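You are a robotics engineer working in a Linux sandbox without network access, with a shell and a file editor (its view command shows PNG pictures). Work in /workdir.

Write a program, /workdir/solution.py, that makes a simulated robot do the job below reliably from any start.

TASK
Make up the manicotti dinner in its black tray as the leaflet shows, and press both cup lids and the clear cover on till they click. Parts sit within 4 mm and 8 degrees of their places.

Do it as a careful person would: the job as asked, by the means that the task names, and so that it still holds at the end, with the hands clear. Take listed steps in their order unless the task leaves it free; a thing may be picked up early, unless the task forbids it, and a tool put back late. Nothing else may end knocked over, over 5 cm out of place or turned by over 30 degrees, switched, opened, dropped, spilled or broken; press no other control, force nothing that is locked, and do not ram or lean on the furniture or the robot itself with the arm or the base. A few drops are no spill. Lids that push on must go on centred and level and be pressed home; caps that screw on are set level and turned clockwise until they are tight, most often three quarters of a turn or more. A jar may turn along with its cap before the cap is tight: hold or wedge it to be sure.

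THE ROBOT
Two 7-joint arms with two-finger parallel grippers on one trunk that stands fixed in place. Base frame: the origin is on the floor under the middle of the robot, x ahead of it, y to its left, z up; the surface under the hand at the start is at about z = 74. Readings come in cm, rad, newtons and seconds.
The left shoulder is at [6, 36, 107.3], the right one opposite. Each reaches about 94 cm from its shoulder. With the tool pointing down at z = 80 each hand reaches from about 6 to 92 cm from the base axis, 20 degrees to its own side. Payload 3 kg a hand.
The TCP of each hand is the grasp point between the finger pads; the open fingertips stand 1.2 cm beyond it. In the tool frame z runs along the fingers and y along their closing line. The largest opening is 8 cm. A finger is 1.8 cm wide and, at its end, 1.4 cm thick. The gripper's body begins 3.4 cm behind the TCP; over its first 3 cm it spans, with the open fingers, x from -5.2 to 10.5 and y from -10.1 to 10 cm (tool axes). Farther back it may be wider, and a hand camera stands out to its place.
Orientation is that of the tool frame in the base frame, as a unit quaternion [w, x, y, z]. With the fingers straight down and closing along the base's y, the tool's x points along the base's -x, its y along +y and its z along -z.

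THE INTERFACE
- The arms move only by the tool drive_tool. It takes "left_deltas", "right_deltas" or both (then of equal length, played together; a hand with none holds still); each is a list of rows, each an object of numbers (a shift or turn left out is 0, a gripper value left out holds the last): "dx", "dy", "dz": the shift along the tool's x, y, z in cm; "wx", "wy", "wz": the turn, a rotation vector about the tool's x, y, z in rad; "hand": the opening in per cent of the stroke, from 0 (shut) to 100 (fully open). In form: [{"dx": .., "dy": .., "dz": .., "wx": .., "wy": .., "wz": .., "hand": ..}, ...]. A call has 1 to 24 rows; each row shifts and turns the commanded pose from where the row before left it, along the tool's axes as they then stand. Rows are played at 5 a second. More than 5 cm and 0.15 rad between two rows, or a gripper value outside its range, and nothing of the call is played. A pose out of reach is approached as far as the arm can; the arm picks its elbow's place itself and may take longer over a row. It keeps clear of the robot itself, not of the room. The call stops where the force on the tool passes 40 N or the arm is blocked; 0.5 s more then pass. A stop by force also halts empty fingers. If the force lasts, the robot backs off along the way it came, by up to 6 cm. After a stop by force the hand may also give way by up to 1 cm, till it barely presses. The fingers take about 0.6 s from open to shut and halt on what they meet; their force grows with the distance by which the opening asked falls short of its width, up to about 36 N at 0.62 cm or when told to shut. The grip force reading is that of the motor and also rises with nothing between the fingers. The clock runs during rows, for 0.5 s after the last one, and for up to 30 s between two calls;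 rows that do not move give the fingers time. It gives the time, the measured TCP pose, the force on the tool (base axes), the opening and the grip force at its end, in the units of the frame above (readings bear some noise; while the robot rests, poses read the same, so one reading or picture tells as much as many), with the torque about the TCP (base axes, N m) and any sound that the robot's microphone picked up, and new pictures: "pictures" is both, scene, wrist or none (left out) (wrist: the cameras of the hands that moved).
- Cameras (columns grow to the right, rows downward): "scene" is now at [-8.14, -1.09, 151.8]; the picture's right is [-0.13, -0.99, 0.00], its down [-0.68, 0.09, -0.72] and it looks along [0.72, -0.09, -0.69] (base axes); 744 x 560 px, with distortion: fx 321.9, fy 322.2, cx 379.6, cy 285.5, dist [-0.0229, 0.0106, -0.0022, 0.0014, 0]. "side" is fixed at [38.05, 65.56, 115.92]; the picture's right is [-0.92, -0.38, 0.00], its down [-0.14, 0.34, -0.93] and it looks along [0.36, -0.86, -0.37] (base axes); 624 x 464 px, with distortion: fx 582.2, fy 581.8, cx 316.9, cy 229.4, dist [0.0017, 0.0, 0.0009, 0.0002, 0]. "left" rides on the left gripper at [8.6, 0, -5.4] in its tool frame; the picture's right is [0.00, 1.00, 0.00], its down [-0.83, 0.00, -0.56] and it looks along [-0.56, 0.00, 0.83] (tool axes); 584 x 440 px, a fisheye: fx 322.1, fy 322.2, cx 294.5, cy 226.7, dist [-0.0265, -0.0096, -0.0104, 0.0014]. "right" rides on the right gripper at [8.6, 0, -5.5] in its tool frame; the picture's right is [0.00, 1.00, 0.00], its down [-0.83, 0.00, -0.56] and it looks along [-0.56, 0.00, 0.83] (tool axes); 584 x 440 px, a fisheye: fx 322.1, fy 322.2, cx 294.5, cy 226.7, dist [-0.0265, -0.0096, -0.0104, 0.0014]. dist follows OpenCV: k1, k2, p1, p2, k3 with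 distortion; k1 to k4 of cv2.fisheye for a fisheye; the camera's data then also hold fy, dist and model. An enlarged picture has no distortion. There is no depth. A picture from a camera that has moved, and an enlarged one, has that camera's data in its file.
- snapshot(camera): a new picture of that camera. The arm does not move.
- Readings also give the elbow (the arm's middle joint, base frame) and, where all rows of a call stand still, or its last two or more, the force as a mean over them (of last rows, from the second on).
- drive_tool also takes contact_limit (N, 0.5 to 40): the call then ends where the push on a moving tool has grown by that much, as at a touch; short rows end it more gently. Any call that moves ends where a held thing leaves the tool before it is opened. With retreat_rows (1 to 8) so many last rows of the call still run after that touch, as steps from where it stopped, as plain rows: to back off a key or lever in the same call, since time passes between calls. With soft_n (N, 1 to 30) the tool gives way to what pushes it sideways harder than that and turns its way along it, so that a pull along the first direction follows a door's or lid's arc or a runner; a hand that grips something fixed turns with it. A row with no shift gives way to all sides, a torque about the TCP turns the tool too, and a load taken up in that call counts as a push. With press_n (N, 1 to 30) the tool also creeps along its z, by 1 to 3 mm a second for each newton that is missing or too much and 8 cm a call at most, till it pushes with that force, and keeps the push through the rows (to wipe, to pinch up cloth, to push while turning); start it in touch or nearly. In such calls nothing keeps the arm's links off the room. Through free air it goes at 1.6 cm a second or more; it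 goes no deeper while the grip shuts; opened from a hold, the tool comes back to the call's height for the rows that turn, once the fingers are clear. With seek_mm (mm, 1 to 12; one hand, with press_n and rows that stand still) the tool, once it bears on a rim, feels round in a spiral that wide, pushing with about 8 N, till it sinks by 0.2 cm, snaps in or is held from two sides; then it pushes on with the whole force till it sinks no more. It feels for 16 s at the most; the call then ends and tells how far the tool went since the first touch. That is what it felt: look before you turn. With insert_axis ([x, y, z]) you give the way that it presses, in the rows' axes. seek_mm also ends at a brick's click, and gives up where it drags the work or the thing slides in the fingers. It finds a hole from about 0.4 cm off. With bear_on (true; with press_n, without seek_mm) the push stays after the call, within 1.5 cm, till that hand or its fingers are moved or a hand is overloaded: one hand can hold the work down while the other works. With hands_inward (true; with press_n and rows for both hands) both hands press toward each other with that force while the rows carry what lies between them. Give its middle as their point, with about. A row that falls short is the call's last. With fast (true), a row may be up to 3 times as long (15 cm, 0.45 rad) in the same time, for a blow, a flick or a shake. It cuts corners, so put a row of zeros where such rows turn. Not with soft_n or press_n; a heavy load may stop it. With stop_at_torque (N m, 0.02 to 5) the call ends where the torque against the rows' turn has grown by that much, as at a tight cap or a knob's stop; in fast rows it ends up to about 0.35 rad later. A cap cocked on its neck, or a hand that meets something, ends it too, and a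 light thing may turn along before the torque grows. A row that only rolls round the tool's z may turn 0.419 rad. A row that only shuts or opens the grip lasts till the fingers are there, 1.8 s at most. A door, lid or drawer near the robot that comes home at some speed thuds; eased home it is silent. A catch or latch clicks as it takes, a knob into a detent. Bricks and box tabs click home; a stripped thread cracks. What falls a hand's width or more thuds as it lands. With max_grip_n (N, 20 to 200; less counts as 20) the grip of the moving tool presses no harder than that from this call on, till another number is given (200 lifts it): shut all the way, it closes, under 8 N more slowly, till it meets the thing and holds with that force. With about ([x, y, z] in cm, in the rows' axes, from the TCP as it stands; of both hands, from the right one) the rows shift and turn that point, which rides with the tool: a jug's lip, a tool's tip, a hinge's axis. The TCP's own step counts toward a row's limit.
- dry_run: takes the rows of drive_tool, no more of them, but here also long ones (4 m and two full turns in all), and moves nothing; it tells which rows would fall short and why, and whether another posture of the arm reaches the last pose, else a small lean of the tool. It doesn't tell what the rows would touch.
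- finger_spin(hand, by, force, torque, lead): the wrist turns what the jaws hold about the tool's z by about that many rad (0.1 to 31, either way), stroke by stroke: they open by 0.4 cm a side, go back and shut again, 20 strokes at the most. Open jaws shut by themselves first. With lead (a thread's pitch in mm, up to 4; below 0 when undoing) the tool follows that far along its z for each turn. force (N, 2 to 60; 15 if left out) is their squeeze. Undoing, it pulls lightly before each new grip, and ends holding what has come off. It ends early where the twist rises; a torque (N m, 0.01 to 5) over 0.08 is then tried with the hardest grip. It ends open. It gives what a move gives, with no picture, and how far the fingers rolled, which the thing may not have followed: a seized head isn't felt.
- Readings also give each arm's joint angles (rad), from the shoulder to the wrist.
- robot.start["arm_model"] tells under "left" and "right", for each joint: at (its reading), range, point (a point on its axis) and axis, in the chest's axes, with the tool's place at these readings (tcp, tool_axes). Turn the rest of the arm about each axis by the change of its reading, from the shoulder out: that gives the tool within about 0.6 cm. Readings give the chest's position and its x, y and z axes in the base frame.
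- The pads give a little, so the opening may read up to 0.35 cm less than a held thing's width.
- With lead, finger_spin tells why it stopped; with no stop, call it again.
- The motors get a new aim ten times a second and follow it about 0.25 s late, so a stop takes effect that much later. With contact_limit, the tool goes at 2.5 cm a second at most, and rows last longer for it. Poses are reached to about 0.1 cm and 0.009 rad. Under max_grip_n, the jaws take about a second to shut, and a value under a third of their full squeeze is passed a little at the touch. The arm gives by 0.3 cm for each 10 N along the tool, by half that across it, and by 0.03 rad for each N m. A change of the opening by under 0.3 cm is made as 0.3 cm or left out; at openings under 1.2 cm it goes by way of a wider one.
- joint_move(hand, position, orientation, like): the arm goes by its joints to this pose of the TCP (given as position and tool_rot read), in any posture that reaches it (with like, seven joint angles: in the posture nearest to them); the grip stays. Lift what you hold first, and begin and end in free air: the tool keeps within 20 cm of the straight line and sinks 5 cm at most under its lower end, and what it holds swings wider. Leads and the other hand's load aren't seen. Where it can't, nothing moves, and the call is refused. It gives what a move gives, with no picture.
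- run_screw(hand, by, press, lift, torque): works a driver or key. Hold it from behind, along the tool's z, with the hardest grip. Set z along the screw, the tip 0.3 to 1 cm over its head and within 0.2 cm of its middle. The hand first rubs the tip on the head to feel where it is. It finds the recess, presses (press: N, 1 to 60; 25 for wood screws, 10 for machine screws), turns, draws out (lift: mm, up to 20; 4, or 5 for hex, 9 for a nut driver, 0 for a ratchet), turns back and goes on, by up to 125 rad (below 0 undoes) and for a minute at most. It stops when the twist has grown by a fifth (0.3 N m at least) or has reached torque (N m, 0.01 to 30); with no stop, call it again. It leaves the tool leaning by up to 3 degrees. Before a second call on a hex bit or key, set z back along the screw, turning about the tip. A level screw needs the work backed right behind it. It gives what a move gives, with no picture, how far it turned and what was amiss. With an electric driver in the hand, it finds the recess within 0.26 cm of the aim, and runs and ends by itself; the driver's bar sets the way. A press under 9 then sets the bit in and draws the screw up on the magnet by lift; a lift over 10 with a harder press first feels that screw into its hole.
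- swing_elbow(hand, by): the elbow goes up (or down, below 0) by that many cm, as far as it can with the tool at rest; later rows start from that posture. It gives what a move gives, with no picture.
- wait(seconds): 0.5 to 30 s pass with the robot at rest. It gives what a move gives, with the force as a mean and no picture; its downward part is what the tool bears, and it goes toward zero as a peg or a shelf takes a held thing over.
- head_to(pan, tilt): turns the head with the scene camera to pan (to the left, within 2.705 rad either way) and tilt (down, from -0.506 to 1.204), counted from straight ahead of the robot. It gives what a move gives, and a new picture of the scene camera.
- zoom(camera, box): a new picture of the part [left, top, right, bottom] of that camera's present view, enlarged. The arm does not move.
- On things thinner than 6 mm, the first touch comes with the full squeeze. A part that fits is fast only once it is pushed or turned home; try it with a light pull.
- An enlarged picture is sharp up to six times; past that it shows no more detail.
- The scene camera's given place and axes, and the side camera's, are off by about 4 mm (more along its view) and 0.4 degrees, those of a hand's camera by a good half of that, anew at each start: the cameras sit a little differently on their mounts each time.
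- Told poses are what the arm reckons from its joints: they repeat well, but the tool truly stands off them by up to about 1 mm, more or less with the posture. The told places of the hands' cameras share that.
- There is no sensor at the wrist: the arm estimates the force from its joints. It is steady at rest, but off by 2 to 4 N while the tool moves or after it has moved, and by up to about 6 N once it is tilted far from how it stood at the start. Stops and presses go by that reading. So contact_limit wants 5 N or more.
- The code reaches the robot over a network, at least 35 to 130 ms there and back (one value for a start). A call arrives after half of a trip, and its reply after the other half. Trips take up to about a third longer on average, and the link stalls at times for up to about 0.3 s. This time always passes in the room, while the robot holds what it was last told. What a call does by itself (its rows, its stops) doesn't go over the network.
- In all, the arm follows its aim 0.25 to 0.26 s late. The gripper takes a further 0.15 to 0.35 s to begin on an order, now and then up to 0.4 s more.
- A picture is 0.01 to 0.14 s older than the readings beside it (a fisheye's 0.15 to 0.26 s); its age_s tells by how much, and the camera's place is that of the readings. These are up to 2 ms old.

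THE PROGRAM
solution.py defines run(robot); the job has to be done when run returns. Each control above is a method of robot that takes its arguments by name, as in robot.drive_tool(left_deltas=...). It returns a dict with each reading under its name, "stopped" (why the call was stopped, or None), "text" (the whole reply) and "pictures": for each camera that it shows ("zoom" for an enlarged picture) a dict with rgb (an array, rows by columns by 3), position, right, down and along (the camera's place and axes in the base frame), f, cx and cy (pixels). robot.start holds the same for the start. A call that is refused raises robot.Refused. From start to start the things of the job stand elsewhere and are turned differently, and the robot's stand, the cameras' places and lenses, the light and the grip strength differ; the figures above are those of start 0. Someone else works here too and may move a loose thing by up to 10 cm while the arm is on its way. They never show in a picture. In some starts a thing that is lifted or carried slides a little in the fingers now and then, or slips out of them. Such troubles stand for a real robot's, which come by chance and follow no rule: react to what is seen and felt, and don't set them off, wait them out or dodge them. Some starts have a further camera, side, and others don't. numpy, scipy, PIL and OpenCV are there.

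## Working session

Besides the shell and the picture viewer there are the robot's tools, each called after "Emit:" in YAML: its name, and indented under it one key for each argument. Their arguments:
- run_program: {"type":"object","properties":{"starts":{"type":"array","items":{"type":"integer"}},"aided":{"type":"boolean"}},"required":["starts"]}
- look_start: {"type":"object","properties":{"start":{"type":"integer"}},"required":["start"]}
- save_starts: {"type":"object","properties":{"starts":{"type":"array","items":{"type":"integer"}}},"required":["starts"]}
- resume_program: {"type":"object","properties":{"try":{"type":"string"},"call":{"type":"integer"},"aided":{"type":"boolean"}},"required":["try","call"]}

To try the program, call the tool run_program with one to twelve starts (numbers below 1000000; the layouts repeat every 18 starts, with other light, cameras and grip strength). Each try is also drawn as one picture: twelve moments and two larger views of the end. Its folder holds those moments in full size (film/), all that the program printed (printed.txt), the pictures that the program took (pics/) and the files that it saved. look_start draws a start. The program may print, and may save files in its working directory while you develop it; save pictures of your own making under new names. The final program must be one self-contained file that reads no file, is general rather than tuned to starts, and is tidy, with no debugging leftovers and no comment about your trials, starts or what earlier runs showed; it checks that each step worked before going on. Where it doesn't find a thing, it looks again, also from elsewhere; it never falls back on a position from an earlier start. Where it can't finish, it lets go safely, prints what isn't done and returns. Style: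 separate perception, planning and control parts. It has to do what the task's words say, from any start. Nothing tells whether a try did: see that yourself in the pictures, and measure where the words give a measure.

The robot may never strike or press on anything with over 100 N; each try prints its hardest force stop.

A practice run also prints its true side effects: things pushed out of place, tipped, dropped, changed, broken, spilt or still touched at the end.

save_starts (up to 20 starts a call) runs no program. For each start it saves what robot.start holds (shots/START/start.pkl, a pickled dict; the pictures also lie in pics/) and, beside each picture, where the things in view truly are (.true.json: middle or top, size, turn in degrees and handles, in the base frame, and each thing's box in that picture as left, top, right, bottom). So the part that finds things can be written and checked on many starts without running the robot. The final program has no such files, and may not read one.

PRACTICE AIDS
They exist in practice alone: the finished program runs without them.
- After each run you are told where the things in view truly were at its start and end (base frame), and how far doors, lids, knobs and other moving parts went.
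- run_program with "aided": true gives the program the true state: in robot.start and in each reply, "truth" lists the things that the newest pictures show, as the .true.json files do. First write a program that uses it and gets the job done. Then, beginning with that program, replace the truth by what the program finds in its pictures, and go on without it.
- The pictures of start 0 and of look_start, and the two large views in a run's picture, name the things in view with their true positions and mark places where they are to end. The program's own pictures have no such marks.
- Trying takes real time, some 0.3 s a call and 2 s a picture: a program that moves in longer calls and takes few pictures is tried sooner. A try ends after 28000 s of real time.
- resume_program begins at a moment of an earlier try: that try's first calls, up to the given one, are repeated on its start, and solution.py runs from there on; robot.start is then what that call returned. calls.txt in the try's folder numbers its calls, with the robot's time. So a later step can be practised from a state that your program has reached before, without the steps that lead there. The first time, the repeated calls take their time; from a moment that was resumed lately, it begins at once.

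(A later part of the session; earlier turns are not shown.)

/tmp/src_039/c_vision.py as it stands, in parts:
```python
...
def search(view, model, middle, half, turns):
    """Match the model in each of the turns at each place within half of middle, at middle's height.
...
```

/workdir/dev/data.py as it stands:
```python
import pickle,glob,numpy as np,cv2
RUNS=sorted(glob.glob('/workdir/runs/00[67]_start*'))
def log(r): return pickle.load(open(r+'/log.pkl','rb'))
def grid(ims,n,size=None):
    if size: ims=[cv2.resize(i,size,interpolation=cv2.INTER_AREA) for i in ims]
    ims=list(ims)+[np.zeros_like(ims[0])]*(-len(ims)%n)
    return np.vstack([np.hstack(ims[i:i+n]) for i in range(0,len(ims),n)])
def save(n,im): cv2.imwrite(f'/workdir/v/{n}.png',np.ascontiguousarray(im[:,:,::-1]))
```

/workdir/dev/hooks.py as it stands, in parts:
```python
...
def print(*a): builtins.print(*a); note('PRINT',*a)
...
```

```bash
cd /workdir; cat dev/hooks.py; echo ------; cat dev/resume.py; echo ------; cat dev/mkresume.py; echo -----; cat dev/sub.py; echo ----; cat dev/lib2.py; echo; ls runs | tail -30
```

```text
# ---- development hooks ----
import pickle, time, builtins, traceback
np.set_printoptions(precision=2, suppress=True, linewidth=200)
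KN={'frozen cheese manicotti':CHEESE,'frozen spinach manicotti':SPINACH,'frozen meatball':MEATBALL,'marinara portion cup':MARINARA,'pesto portion cup':PESTO,'portion cup lid':LID,'dome cover':COVER}
DEV=dict(truth=[],log=[],n=0,t=0,tag='',cook=None)
def note(*a):
    with open('out.txt','a') as f: f.write('[%d %.0fs] '%(DEV['n'],DEV['t'])+' '.join(map(str,a))+'\n')
def print(*a): builtins.print(*a); note('PRINT',*a)
def tpose(t): return Pose(np.subtract(t['centre'],[0,0,2.6*('cover' in t['name'])]),turn(Z,t['yaw']+(90 if 'manicotti' in t['name'] else 0)))
def err(kind,pose):
    c=[t for t in DEV['truth'] if KN.get(t['name']) is kind]
    if not c: return ''
    t=min(c,key=lambda t:np.linalg.norm(tpose(t).p-pose.p)); P=tpose(t); e=pose.p-P.p
    return 'ERR %s yaw %.1f tilt %.1f/%s %s'%(e,(pose.yaw-P.yaw+90)%180-90 if kind.form in(ROLL,DOME) else 0,tilt_of(kind.form,pose),t['tilt'] if kind.form is not BALL else 0,'BIG' if np.linalg.norm(e)>0.35 else '')
class Spy:
    def __init__(s,robot): s.r=robot; s.start=robot.start; s.Refused=robot.Refused
    def __getattr__(s,name):
        def call(**kw):
            r=getattr(s.r,name)(**kw); DEV['n']+=1; DEV['t']=r.get('time_s',DEV['t'])
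            if r.get('pictures') and 'truth' in r: DEV['truth']=r['truth']
            if 'right_elbow' in r:
                DEV['ymin']=min(DEV.get('ymin',0),r['right_elbow'][1])
                if r['right_elbow'][1]<-45.5: note('  ELBOW far',name,r['right_elbow'],r['right_position'])
            if name=='swing_elbow': note('  SWING',kw,r[kw['hand']+'_elbow'],r[kw['hand']+'_position'])
            extra=[l for l in r['text'].split('\n') if not l.startswith(('time_s','left_','right_','left joints','right joints','chest','head','stopped in row')) and 'stops so far' not in l]
            if name in('drive_tool','wait') and (r['stopped'] or extra):
                h='left' if 'left_deltas' in kw else 'right'
                note('  ',name,{k:v for k,v in kw.items() if 'deltas' not in k},r[h+'_position'],r[h+'_wrist_force'],(r['stopped'] or '')[:90],[e[:140] for e in extra])
            return r
        return call
def keep(view,**k):
    c=DEV['cook']; w=c.world
    DEV['log'].append(dict(tag=DEV['tag'],n=DEV['n'],pic=view.picture,truth=DEV['truth'],tray=w.tray and (w.tray.p,w.tray.R),home=w.tray and (w.tray_home.p,w.tray_home.R),board=w.board and (w.board.p,w.board.R),
        parts=[(p.kind.name,p.pose.p,p.pose.R,next((i for i,s in enumerate(w.seats) if s.part is p),None)) for p in w.parts],calls=[],**k))
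def wrap(owner,name,after=None,before=None):
    f=getattr(owner,name) if owner else globals()[name]
    def g(*a,**k):
        b=before(*a,**k) if before else None
        r=f(*a,**k)
        if after: after(r,b,*a,**k)
        return r
    setattr(owner,name,g) if owner else globals().__setitem__(name,g)
def tagger(t):
    def b(*a,**k): DEV['tag']=t
    return b
wrap(None,'plan_drag',lambda r,b,w,p:note('DRAG',p.kind.name,p.pose.p,r and (r.side,r.tool.p,r.by)))
for n in ('look_all_round','set_up','survey','inspect','close_in','line_up','check'): wrap(Cook,n,before=tagger(n))
wrap(Arm,'look',lambda v,b,arm:keep(v,hand=arm.side,tool=(arm.pose.p,arm.pose.R),opening=arm.opening,mount=arm.mount))
wrap(Head,'overview',lambda v,b,h:keep(v,hand=None,mount=h.mount))
wrap(Head,'close_ups',lambda L,b,h,o:[keep(l[0],hand=None,mount=h.mount,region=l[1:]) for l in L])
wrap(None,'calibrate',lambda r,b,*a:note('calibrate',r[0].p,'%.2f'%r[0].yaw,r[1][:3],np.degrees(r[1][3:]),'q%.2f'%r[2]))
wrap(World,'find_loose_parts',lambda r,b,w,l:[note('  loose',p.kind.name,p.pose.p,err(p.kind,p.pose)) for p in w.parts if p in w.loose(p.kind)])
def _sp(r,b,w,v,part,within):
    DEV['log'][-1]['calls'].append(('see_part',w.parts.index(part),within,(b.p,b.R),r,(part.pose.p,part.pose.R)))
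    e=err(part.kind,part.pose)
    if within or 'BIG' in e or not r: note('  see',DEV['tag'],len(DEV['log'])-1,part.kind.name,within,'%.2f'%r,part.pose.p,'%.0f'%part.pose.yaw,'moved',part.pose.p-b.p,e)
wrap(World,'see_part',_sp,lambda w,v,part,within:part.pose)
def _st(r,b,w,views,part):
    DEV['log'][-1]['calls'].append(('study',w.parts.index(part),len(views),(b.p,b.R),r,(part.pose.p,part.pose.R)))
    note('  STUDY',len(DEV['log'])-1,part.kind.name,'q%.2f'%r,part.pose.p,'axis',part.pose.R[:,2],'moved',part.pose.p-b.p,err(part.kind,part.pose))
wrap(World,'study',_st,lambda w,v,part:part.pose)
wrap(World,'see_tray',lambda r,b,w,*a:note('  tray',r,w.tray.p-w.tray_home.p,'%.2f'%(w.tray.yaw-w.tray_home.yaw)))
def _mh(r,b,v,kind,tool,ex):
    DEV['log'][-1]['calls'].append(('held',kind.name,(ex.p,ex.R),(r[0].p,r[0].R),r[1]))
    note('  held',len(DEV['log'])-1,r[0].p-ex.p,'%.1f'%r[0].gap(ex)[1],'q%.2f'%r[1],err(kind,tool@r[0]))
wrap(None,'measure_held',_mh)
def _desc(g,side): T=Pose(R=g.tool.R@DOWN); return '%s yaw %.0f pitch %.0f room %.2f reach %.1f'%(g.tool.p,T.yaw,np.degrees(np.arcsin(T.R[2,0])),g.room,spare_reach(side,g.tool))
wrap(Cook,'pick',lambda r,b,c,arm,m:note('  gripped',arm.opening,arm.reply[arm.side+'_grasp_force'],arm.pose.p-m.pick.tool.p),lambda c,arm,m:note('MOVE',m.part.kind.name,m.side,'->',m.seat.name,'cost %.1f'%m.cost,'|',_desc(m.pick,m.side),'|',_desc(m.place,m.side)))
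wrap(Cook,'line_up',lambda g,b,*a:DEV.__setitem__('goal',g))
wrap(Arm,'feel_toward',lambda r,b,arm,g:note('  felt',arm.pose.p-g.p,'%.2f'%arm.pose.gap(g)[1],arm.reply[arm.side+'_wrist_force']))
wrap(Cook,'check',lambda r,b,c,arm,m,seat:note('  checked',seat.part is not None,'off',m.part.pose.p-c.world.seat_pose(m.seat).p,'click',arm.clicked))
def _sway(arm):
    a,e=(p-SHOULDER[arm.side] for p in (arm.pose.p,arm.reply[arm.side+'_elbow'])); note('  sway',arm.side,'%.1f'%(SIDES[arm.side]*e@unit(np.cross(Z,a))),arm.pose.p)
wrap(Arm,'raise_elbow',before=_sway)
wrap(Cook,'__init__',lambda r,b,c,robot:DEV.__setitem__('cook',c))
_run=run
def run(robot):
    t0=time.process_time()
    try: _run(Spy(robot))
    except Exception: note(traceback.format_exc()); builtins.print(traceback.format_exc()[-600:])
    note('cpu %.0f'%(time.process_time()-t0),'elbow ymin',DEV.get('ymin')); pickle.dump(DEV['log'],open('log.pkl','wb'))
------

STATES={800.3: {'m': {'left': [0.2645195612266597, 0.028524092842940996, -0.017125800959990542, 0.0007124760110513224, 0.001201590383733078, 0.0032105909493790087], 'right': [-0.09498437175285598, -0.04637825693370389, 0.11326590447924238, -0.0006312853738883397, -0.0013991758767464076, -0.0017839968340614388], None: [-0.22015486095544756, 0.022703242600034597, -0.7433659105959419, 0.0035001401026063246, -0.0004646707496150217, -0.005229227860101685]}, 'tray': [[77.63092750783683, -13.896888648173041, 74.02015569749545], [[0.999992165622181, 0.003937334985508332, -0.00040753830818348105], [-0.003937276738574328, 0.9999922385813806, 0.00014362758374403996], [0.00040810065501842736, -0.00014202186741039494, 0.9999999066418178]]], 'home': [[77.58230879851824, -13.917087206653052, 74.00084199331734], [[0.9999888909599757, 0.004713591300777298, -3.6996021633234506e-06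], [-0.004713591275618386, 0.9999888909439537, 6.779948772970407e-06], [3.731518971791658e-06, -6.762435041767825e-06, 0.9999999999701724]]], 'seated': [0, 1, 2, 3, 4, 5, 6]}}
def _resumed(c):
    DEV['tag']='resumed'
    now=c.head.robot.start['time_s']; s=STATES[min(STATES,key=lambda t:abs(t-now))]; w=c.world
    w.tray,w.tray_home=Pose(*s['tray']),Pose(*s['home']); c.head.mount=np.array(s['m'][None])
    for h in SIDES: c.arms[h].mount=np.array(s['m'][h])
    for i in s['seated']: w.seats[i].part=Part(w.seats[i].kind,w.seat_pose(w.seats[i])); w.parts.append(w.seats[i].part)
    c.survey()
Cook.set_up=_resumed
------
"""usage: mkresume.py try:call ... ; writes dev/resume.py"""
import sys,pickle,numpy as np
S={}
for a in sys.argv[1:]:
    t,c=a.split(':'); c=int(c); L=pickle.load(open(f'/workdir/runs/{t}/log.pkl','rb'))
    lines=open(f'/workdir/runs/{t}/calls.txt').read().split('\n'); time=float([l for l in lines if l.split()[:1]==[str(c)]][0].split()[1])
    e=min((e for e in L if e['n']>=c),key=lambda e:e['n'],default=L[-1])
    m={h:[x for x in L if x['hand']==h and x['n']<=e['n']][-1]['mount'].tolist() for h in ('left','right',None)}
    for h in ('left','right'):
        later=[x for x in L if x['hand']==h and x['tag']!='set_up']
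        if later: m[h]=later[-1]['mount'].tolist()
    S[time]=dict(m=m,tray=[x.tolist() for x in e['tray']],home=[x.tolist() for x in e['home']],seated=[s for *_,s in e['parts'] if s is not None])
open('/workdir/dev/resume.py','w').write(f'''
STATES={S!r}
def _resumed(c):
    DEV['tag']='resumed'
    now=c.head.robot.start['time_s']; s=STATES[min(STATES,key=lambda t:abs(t-now))]; w=c.world
    w.tray,w.tray_home=Pose(*s['tray']),Pose(*s['home']); c.head.mount=np.array(s['m'][None])
    for h in SIDES: c.arms[h].mount=np.array(s['m'][h])
    for i in s['seated']: w.seats[i].part=Part(w.seats[i].kind,w.seat_pose(w.seats[i])); w.parts.append(w.seats[i].part)
    c.survey()
Cook.set_up=_resumed
''')
-----
def sub(p,*pairs):
    p='/workdir/src/'+p; s=open(p).read()
    for a,b in zip(pairs[::2],pairs[1::2]):
        assert s.count(a)==1,(p,a,s.count(a))
        s=s.replace(a,b)
    open(p,'w').write(s)
def between(p,a,b,new):
    p='/workdir/src/'+p; s=open(p).read()
    assert s.count(a)==1,(p,a,s.count(a)); i=s.index(a); j=s.index(b,i) if b else len(s)
    open(p,'w').write(s[:i]+new+s[j:])
----
import sys,glob,time,pickle,os; sys.path.insert(0,'/workdir/dev')
from data import grid,save,log
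for f in sorted(glob.glob('/workdir/src/[a-f]*.py')): exec(compile(open(f).read(),f,'exec'))
np.set_printoptions(precision=2,suppress=True,linewidth=170)
KN={'frozen cheese manicotti':CHEESE,'frozen spinach manicotti':SPINACH,'frozen meatball':MEATBALL,'marinara portion cup':MARINARA,'pesto portion cup':PESTO,'portion cup lid':LID,'dome cover':COVER}
BY={k.name:k for k in KINDS}
def runs(*pats): return sorted(r for p in pats for r in glob.glob(f'/workdir/runs/{p}') if os.path.exists(r+'/log.pkl'))
def tpose(t): return Pose(np.subtract(t['centre'],[0,0,2.6*('cover' in t['name'])]),turn(Z,t['yaw']+(90 if 'manicotti' in t['name'] else 0)))
def true(e,kind,p): return min((t for t in e['truth'] if KN.get(t['name']) is kind),key=lambda t:np.linalg.norm(tpose(t).p-p),default=None)
def tool(e): return Pose(*e['tool'])
def view(e): return (View(e['pic'],tool(e),e['opening']) if e['hand'] else View(e['pic'])).mounted(e['mount'])
def world(e):
    W=World(); W.tray=Pose(*e['tray']); W.tray_home=Pose(*e['home']); W.board=e['board'] and Pose(*e['board'])
    for n,p,R,s in e['parts']:
        W.parts.append(Part(BY[n],Pose(p,R)))
        if s is not None: W.seats[s].part=W.parts[-1]
    return W
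def draw(v,model,pose,reach=0.12,s=2,im=None,c=(255,0,255)):
    if im is None: im=cv2.resize(v.picture['rgb'],None,fx=s,fy=s,interpolation=cv2.INTER_CUBIC)
    pts=model.outline(pose,v.eye)[0]
    for u in (v.project(pts)+.5)*s-.5: cv2.circle(im,tuple(int(round(a)) for a in u),1,c,-1)
    if reach:
        for u in (find_edges(v,model,pose,reach)[1]+.5)*s-.5: cv2.circle(im,tuple(int(round(a)) for a in u),1,(0,255,255),-1)
    return im
def dots(im,v,pts,s,c):
    for u in (v.project(pts)+.5)*s-.5: cv2.circle(im,tuple(int(round(a)) for a in u),1,c,-1)
def crop(im,uv,s,r=170):
    im=cv2.copyMakeBorder(im,r,r,r,r,cv2.BORDER_CONSTANT); x,y=np.clip(np.int32(uv*s),0,[im.shape[1]-2*r,im.shape[0]-2*r]); return im[y:y+2*r,x:x+2*r]

035_start23
035_start28
035_start36
035_start39
035_start41
035_start43
036_start23
037_start23
038_start24
038_start31
038_start36
038_start40
038_start45
038_start49
039_start52
039_start53
039_start54
039_start55
039_start56
039_start57
040_start58
040_start59
040_start60
040_start61
040_start62
040_start63
041_start58
042_start58
043_start58
044_start58
```

```bash
cd /workdir; sed -n 55,75p runs/040_start58/calls.txt | cut -c1-260; python - <<'E'
import glob,re,numpy as np
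rows={}
for f in sorted(glob.glob('/workdir/runs/0[23]*/out.txt')):
    cur=None;first=False
    for l in open(f):
        m=re.search(r'MOVE (\w+ ?\w*)',l)
        if m: cur=m.group(1).split()[-1] if 'manicotti' in l else m.group(1).split()[0]; first=True
        m=re.search(r'held \d+ \[(.*?)\] ([\d.]+)',l)
        if m and first:
            first=False; rows.setdefault(cur,[]).append([*map(float,m.group(1).split()),float(m.group(2))])
for k,v in rows.items():
    v=np.array(v); print(k,len(v),'z pct',np.percentile(v[:,2],[1,10,50,90,95,99,100]).round(2),'x',np.percentile(abs(v[:,0]),[50,90,99,100]).round(2),'tilt',np.percentile(v[:,3],[50,90,99,100]).round(1))
E
```

```text
55 88.2 s drive_tool
56 89.3 s wait
57 89.3 s snapshot
58 90.6 s drive_tool
59 91.6 s wait
60 91.7 s snapshot
61 93.0 s drive_tool
62 94.4 s drive_tool
63 97.3 s drive_tool
64 98.2 s drive_tool
65 100.0 s drive_tool
66 101.5 s drive_tool
67 105.5 s drive_tool
68 106.9 s drive_tool
69 107.9 s head_to
70 108.0 s zoom
71 108.0 s zoom
72 108.1 s zoom
73 116.1 s drive_tool
74 117.1 s wait
75 117.2 s snapshot
manicotti 314 z pct [-0.14 -0.06  0.02  0.11  0.14  0.21  0.3 ] x [0.06 0.13 0.19 0.24] tilt [0.2 0.5 1.6 4.6]
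meatball 155 z pct [-0.2  -0.13 -0.03  0.1   0.13  0.25  0.58] x [0.09 0.17 0.31 0.56] tilt [0. 0. 0. 0.]
pesto 55 z pct [-0.41 -0.29 -0.07  0.08  0.17  0.52  0.86] x [0.09 0.24 0.53 0.65] tilt [0.  0.1 4.9 5.8]
marinara 46 z pct [-0.22 -0.06  0.02  0.12  0.14  0.41  0.6 ] x [0.08 0.16 0.22 0.25] tilt [0.  0.1 3.  5.3]
cup 66 z pct [-0.11 -0.06  0.01  0.13  0.17  0.25  0.28] x [0.04 0.14 0.28 0.29] tilt [0.  0.  0.1 0.1]
clear 31 z pct [-0.08 -0.02  0.03  0.1   0.11  0.53  0.71] x [0.07 0.12 0.14 0.15] tilt [0.2 0.3 0.4 0.4]
```

```bash
cd /workdir; grep -h -B3 "40 N\|passed\|force on" runs/03[58]*/out.txt | grep -v contact_limit | cut -c1-250 | head -60; grep -h "felt" runs/038*/out.txt | head -50
```

```text
[62 101s]   gripped 2.63 37.6 [0.01 0.06 0.04]
[65 105s]   held 20 [0.01 0.03 0.09] 0.1 q0.93 ERR [ 0.02  0.08 -0.09] yaw 0.1 tilt 0.1/1 
[65 105s]   tray True [-0.09  0.03  0.02] 0.03
--
[84 134s]   gripped 2.63 36.9 [-0.01 -0.05  0.02]
[88 142s]   held 24 [0.01 0.03 0.04] 0.5 q0.95 ERR [ 0.12 -0.   -0.04] yaw 0.2 tilt 0.3/1 
[88 142s]   tray True [-0.01 -0.04  0.02] 0.38
--
[107 172s]   gripped 2.63 36.6 [-0.07  0.01  0.05]
[110 175s]   held 28 [-0.07  0.02  0.08] 0.1 q0.95 ERR [0.01 0.04 0.02] yaw -0.2 tilt 0.4/0 
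[110 175s]   tray True [-0.05  0.01  0.02] 0.02
--
[129 205s]   gripped 2.63 36.8 [-0.06 -0.06  0.05]
[132 211s]   held 32 [-0.08  0.01  0.1 ] 0.1 q0.97 ERR [ 0.17  0.05 -0.11] yaw -0.2 tilt 0.1/0 
[132 211s]   tray True [-0.02 -0.04  0.01] 0.39
--
[174 268s]   gripped 3.51 37.2 [-0.01  0.03  0.  ]
[177 273s]   held 40 [ 0.08  0.07 -0.06] 0.0 q0.87 ERR [-0.05  0.02  0.09] yaw 0.0 tilt 0.0/0 
[177 273s]   tray True [0.05 0.06 0.01] 0.12
--
[218 334s]   gripped 3.55 37.2 [-0.02 -0.04  0.09]
[221 340s]   held 48 [0.11 0.03 0.01] 0.0 q0.91 ERR [-0.07  0.08  0.01] yaw 0.0 tilt 0.0/0 
[221 340s]   tray True [ 0.07  0.03 -0.  ] 0.03
--
[239 363s]   gripped 3.51 36.9 [ 0.05 -0.03 -0.01]
[243 371s]   held 52 [ 0.13  0.07 -0.03] 0.0 q0.85 ERR [-0.02  0.1   0.04] yaw 0.0 tilt 0.0/0 
[243 371s]   tray True [ 0.05  0.04 -0.01] -0.04
--
[262 401s]   gripped 4.88 13.9 [0.01 0.04 0.02]
[267 415s]   held 56 [-0.12 -0.01  0.04] 0.0 q0.89 ERR [0.03 0.01 0.01] yaw 0.0 tilt 0.4/1 
[267 415s]   tray True [0.08 0.08 0.05] 0.03
--
[350 551s]   gripped 4.92 16.2 [-0.05  0.02 -0.02]
[353 557s]   held 78 [-0.03  0.01 -0.02] 0.1 q0.90 ERR [-0.04  0.07 -0.02] yaw 0.0 tilt 0.0/0 
[353 557s]   tray True [0.04 0.02 0.02] 0.02
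--
[40 64s]   gripped 2.62 43.2 [-0.07  0.05 -0.02]
[43 69s]   held 16 [-0.14 -0.03  0.02] 0.6 q0.96 ERR [ 0.21  0.01 -0.03] yaw 0.5 tilt 0.2/0 
[43 69s]   tray True [ 0.04 -0.02  0.01] 0.04
[45 72s]   felt [ 0.02 -0.    1.02] 0.23 [-0.8, 0.6, 0.0]
--
[64 100s]   gripped 2.62 43.3 [ 0.06 -0.04 -0.02]
[67 105s]   held 20 [-0.03 -0.    0.06] 0.2 q0.95 ERR [ 0.11 -0.02 -0.12] yaw 0.2 tilt 0.1/0 
[67 105s]   tray True [0.01 0.08 0.01] -0.05
--
[86 132s]   gripped 2.62 42.6 [-0.05  0.02 -0.04]
[89 139s]   held 24 [-0.01  0.07 -0.06] 0.1 q0.93 ERR [0.02 0.01 0.02] yaw 0.2 tilt 0.1/0 
[89 139s]   tray True [ 0.05  0.08 -0.  ] 0.01
--
[152 235s]   gripped 2.62 43.4 [-0.01 -0.08 -0.04]
[155 239s]   held 36 [-0.11  0.03  0.05] 0.4 q0.89 ERR [ 0.09 -0.02 -0.05] yaw 0.0 tilt 0.2/0 
[155 239s]   tray True [ 0.08 -0.01 -0.  ] 0.02
--
[174 268s]   gripped 2.62 42.8 [ 0.01  0.02 -0.04]
[177 274s]   held 40 [ 0.02  0.05 -0.05] 0.5 q0.98 ERR [0.09 0.02 0.04] yaw 0.4 tilt 0.1/0 
[177 274s]   tray True [ 0.08 -0.03  0.01] 0.00
--
[196 305s]   gripped 3.54 43.2 [0.   0.   0.03]
[199 311s]   held 44 [0.   0.05 0.04] 0.0 q0.82 ERR [-0.01  0.01  0.03] yaw 0.0 tilt 0.0/0 
[199 311s]   tray True [0.03 0.05 0.02] -0.10
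[39 66s]   felt [ 0.01 -0.   -0.12] 0.21 [-1.3, -2.0, 1.8]
[45 76s]   felt [0.01 0.07 0.96] 0.43 [-0.9, -0.3, 0.6]
[47 79s]   felt [ 0.03 -0.05  0.21] 0.31 [-1.6, -0.6, 0.6]
[63 104s]   felt [-0.07  0.04  0.05] 0.31 [-0.9, -0.9, -0.7]
[69 113s]   felt [-0.01  0.03  0.2 ] 0.09 [-1.1, -0.9, -0.3]
[85 136s]   felt [ 0.03  0.02 -0.08] 0.20 [-2.1, 1.4, 1.8]
[92 149s]   felt [ 0.  -0.   0.2] 0.10 [-1.8, 0.1, 1.0]
[108 173s]   felt [ 0.06 -0.1  -0.09] 0.23 [-1.0, -0.6, -1.4]
[114 182s]   felt [-0.03  0.05  0.21] 0.16 [0.4, -1.0, 0.2]
[130 206s]   felt [0.06 0.02 0.  ] 0.14 [-2.4, -0.3, -0.8]
[136 216s]   felt [-0.    0.03  0.93] 0.19 [-2.8, -0.9, -1.0]
[138 219s]   felt [-0.03 -0.02  0.2 ] 0.19 [0.3, -0.5, 0.7]
[154 244s]   felt [ 0.03  0.03 -0.01] 0.26 [-0.2, -0.3, -1.0]
[160 253s]   felt [0.11 0.01 0.24] 0.42 [0.9, -1.8, 1.9]
[176 276s]   felt [-0.01  0.    0.03] 0.14 [-1.2, 0.3, 0.7]
[183 289s]   felt [-0.02 -0.04  0.2 ] 0.12 [-1.1, -0.7, -0.3]
[198 308s]   felt [0.03 0.03 0.  ] 0.13 [-1.5, -0.6, 0.0]
[204 318s]   felt [-0.01 -0.01  0.36] 0.28 [-1.5, -0.1, -1.3]
[220 341s]   felt [ 0.12  0.02 -0.05] 0.28 [-0.5, -0.1, 0.0]
[226 350s]   felt [ 0.09 -0.01  0.26] 0.35 [-0.6, 0.5, 2.8]
[242 371s]   felt [ 0.01  0.03 -0.06] 0.11 [-1.6, 0.1, 1.6]
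[249 383s]   felt [0.   0.01 0.29] 0.19 [-0.7, 0.8, 0.7]
[264 401s]   felt [ 0.   -0.03  0.07] 0.13 [-1.0, -0.1, -0.9]
[271 413s]   felt [-0.01  0.04  0.24] 0.36 [0.3, -0.5, -0.2]
[290 442s]   felt [ 0.01  0.08 -0.01] 0.15 [-0.4, -1.2, -0.7]
[298 462s]   felt [-0.05 -0.04  0.18] 0.21 [0.7, -1.1, 2.9]
[313 480s]   felt [ 0.   -0.08  0.02] 0.31 [0.3, 0.0, 0.4]
[320 497s]   felt [0.03 0.04 0.26] 0.12 [-0.2, -0.4, 2.3]
[338 516s]   felt [ 0.04 -0.02  0.05] 0.41 [-0.5, 0.4, -0.1]
[344 527s]   felt [0.07 0.03 0.38] 0.19 [0.2, 0.3, 1.0]
[364 553s]   felt [-0.05 -0.1   0.02] 0.15 [-0.8, -0.5, -1.2]
[370 563s]   felt [0.05 0.   0.32] 0.16 [0.9, -0.6, -0.2]
[389 587s]   felt [-0.    0.05  0.05] 0.21 [1.6, -1.4, -1.5]
[396 600s]   felt [0.03 0.04 0.21] 0.18 [-0.5, -1.1, -0.2]
[39 61s]   felt [ 0.08  0.03 -0.14] 0.21 [-0.8, 1.4, 0.2]
[45 71s]   felt [ 0.04 -0.01  0.97] 0.37 [-0.4, -0.8, -0.7]
[47 74s]   felt [-0.   -0.01  0.26] 0.40 [-0.1, 1.3, 0.1]
[63 99s]   felt [-0.08  0.02 -0.01] 0.21 [0.2, 1.4, -0.6]
[69 109s]   felt [-0.01  0.1   0.2 ] 0.23 [-0.1, 1.2, 0.7]
[85 130s]   felt [ 0.03 -0.08  0.08] 0.21 [-0.5, 0.3, -0.4]
[92 142s]   felt [-0.13 -0.03  1.03] 0.12 [-0.2, 0.0, -0.7]
[94 146s]   felt [ 0.1  -0.04  0.34] 0.65 [-0.1, 0.1, 0.9]
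[114 182s]   felt [-0.04  0.01 -0.15] 0.14 [0.9, -1.0, 1.4]
[120 191s]   felt [0.03 0.02 0.22] 0.25 [2.4, -0.8, 1.9]
[136 214s]   felt [-0.07  0.1   0.01] 0.18 [-0.8, 0.7, -0.2]
[142 224s]   felt [ 0.02 -0.04  1.  ] 0.08 [0.2, -0.2, 0.2]
[144 227s]   felt [-0.06 -0.01  0.19] 0.54 [1.2, 1.0, 0.0]
[160 252s]   felt [-0.01  0.02 -0.04] 0.19 [-0.9, -0.5, 4.8]
[166 260s]   felt [-0.04  0.02  0.2 ] 0.16 [0.7, 1.2, 2.3]
[182 283s]   felt [-0.08 -0.09  0.04] 0.12 [-0.9, 0.5, -0.4]
```

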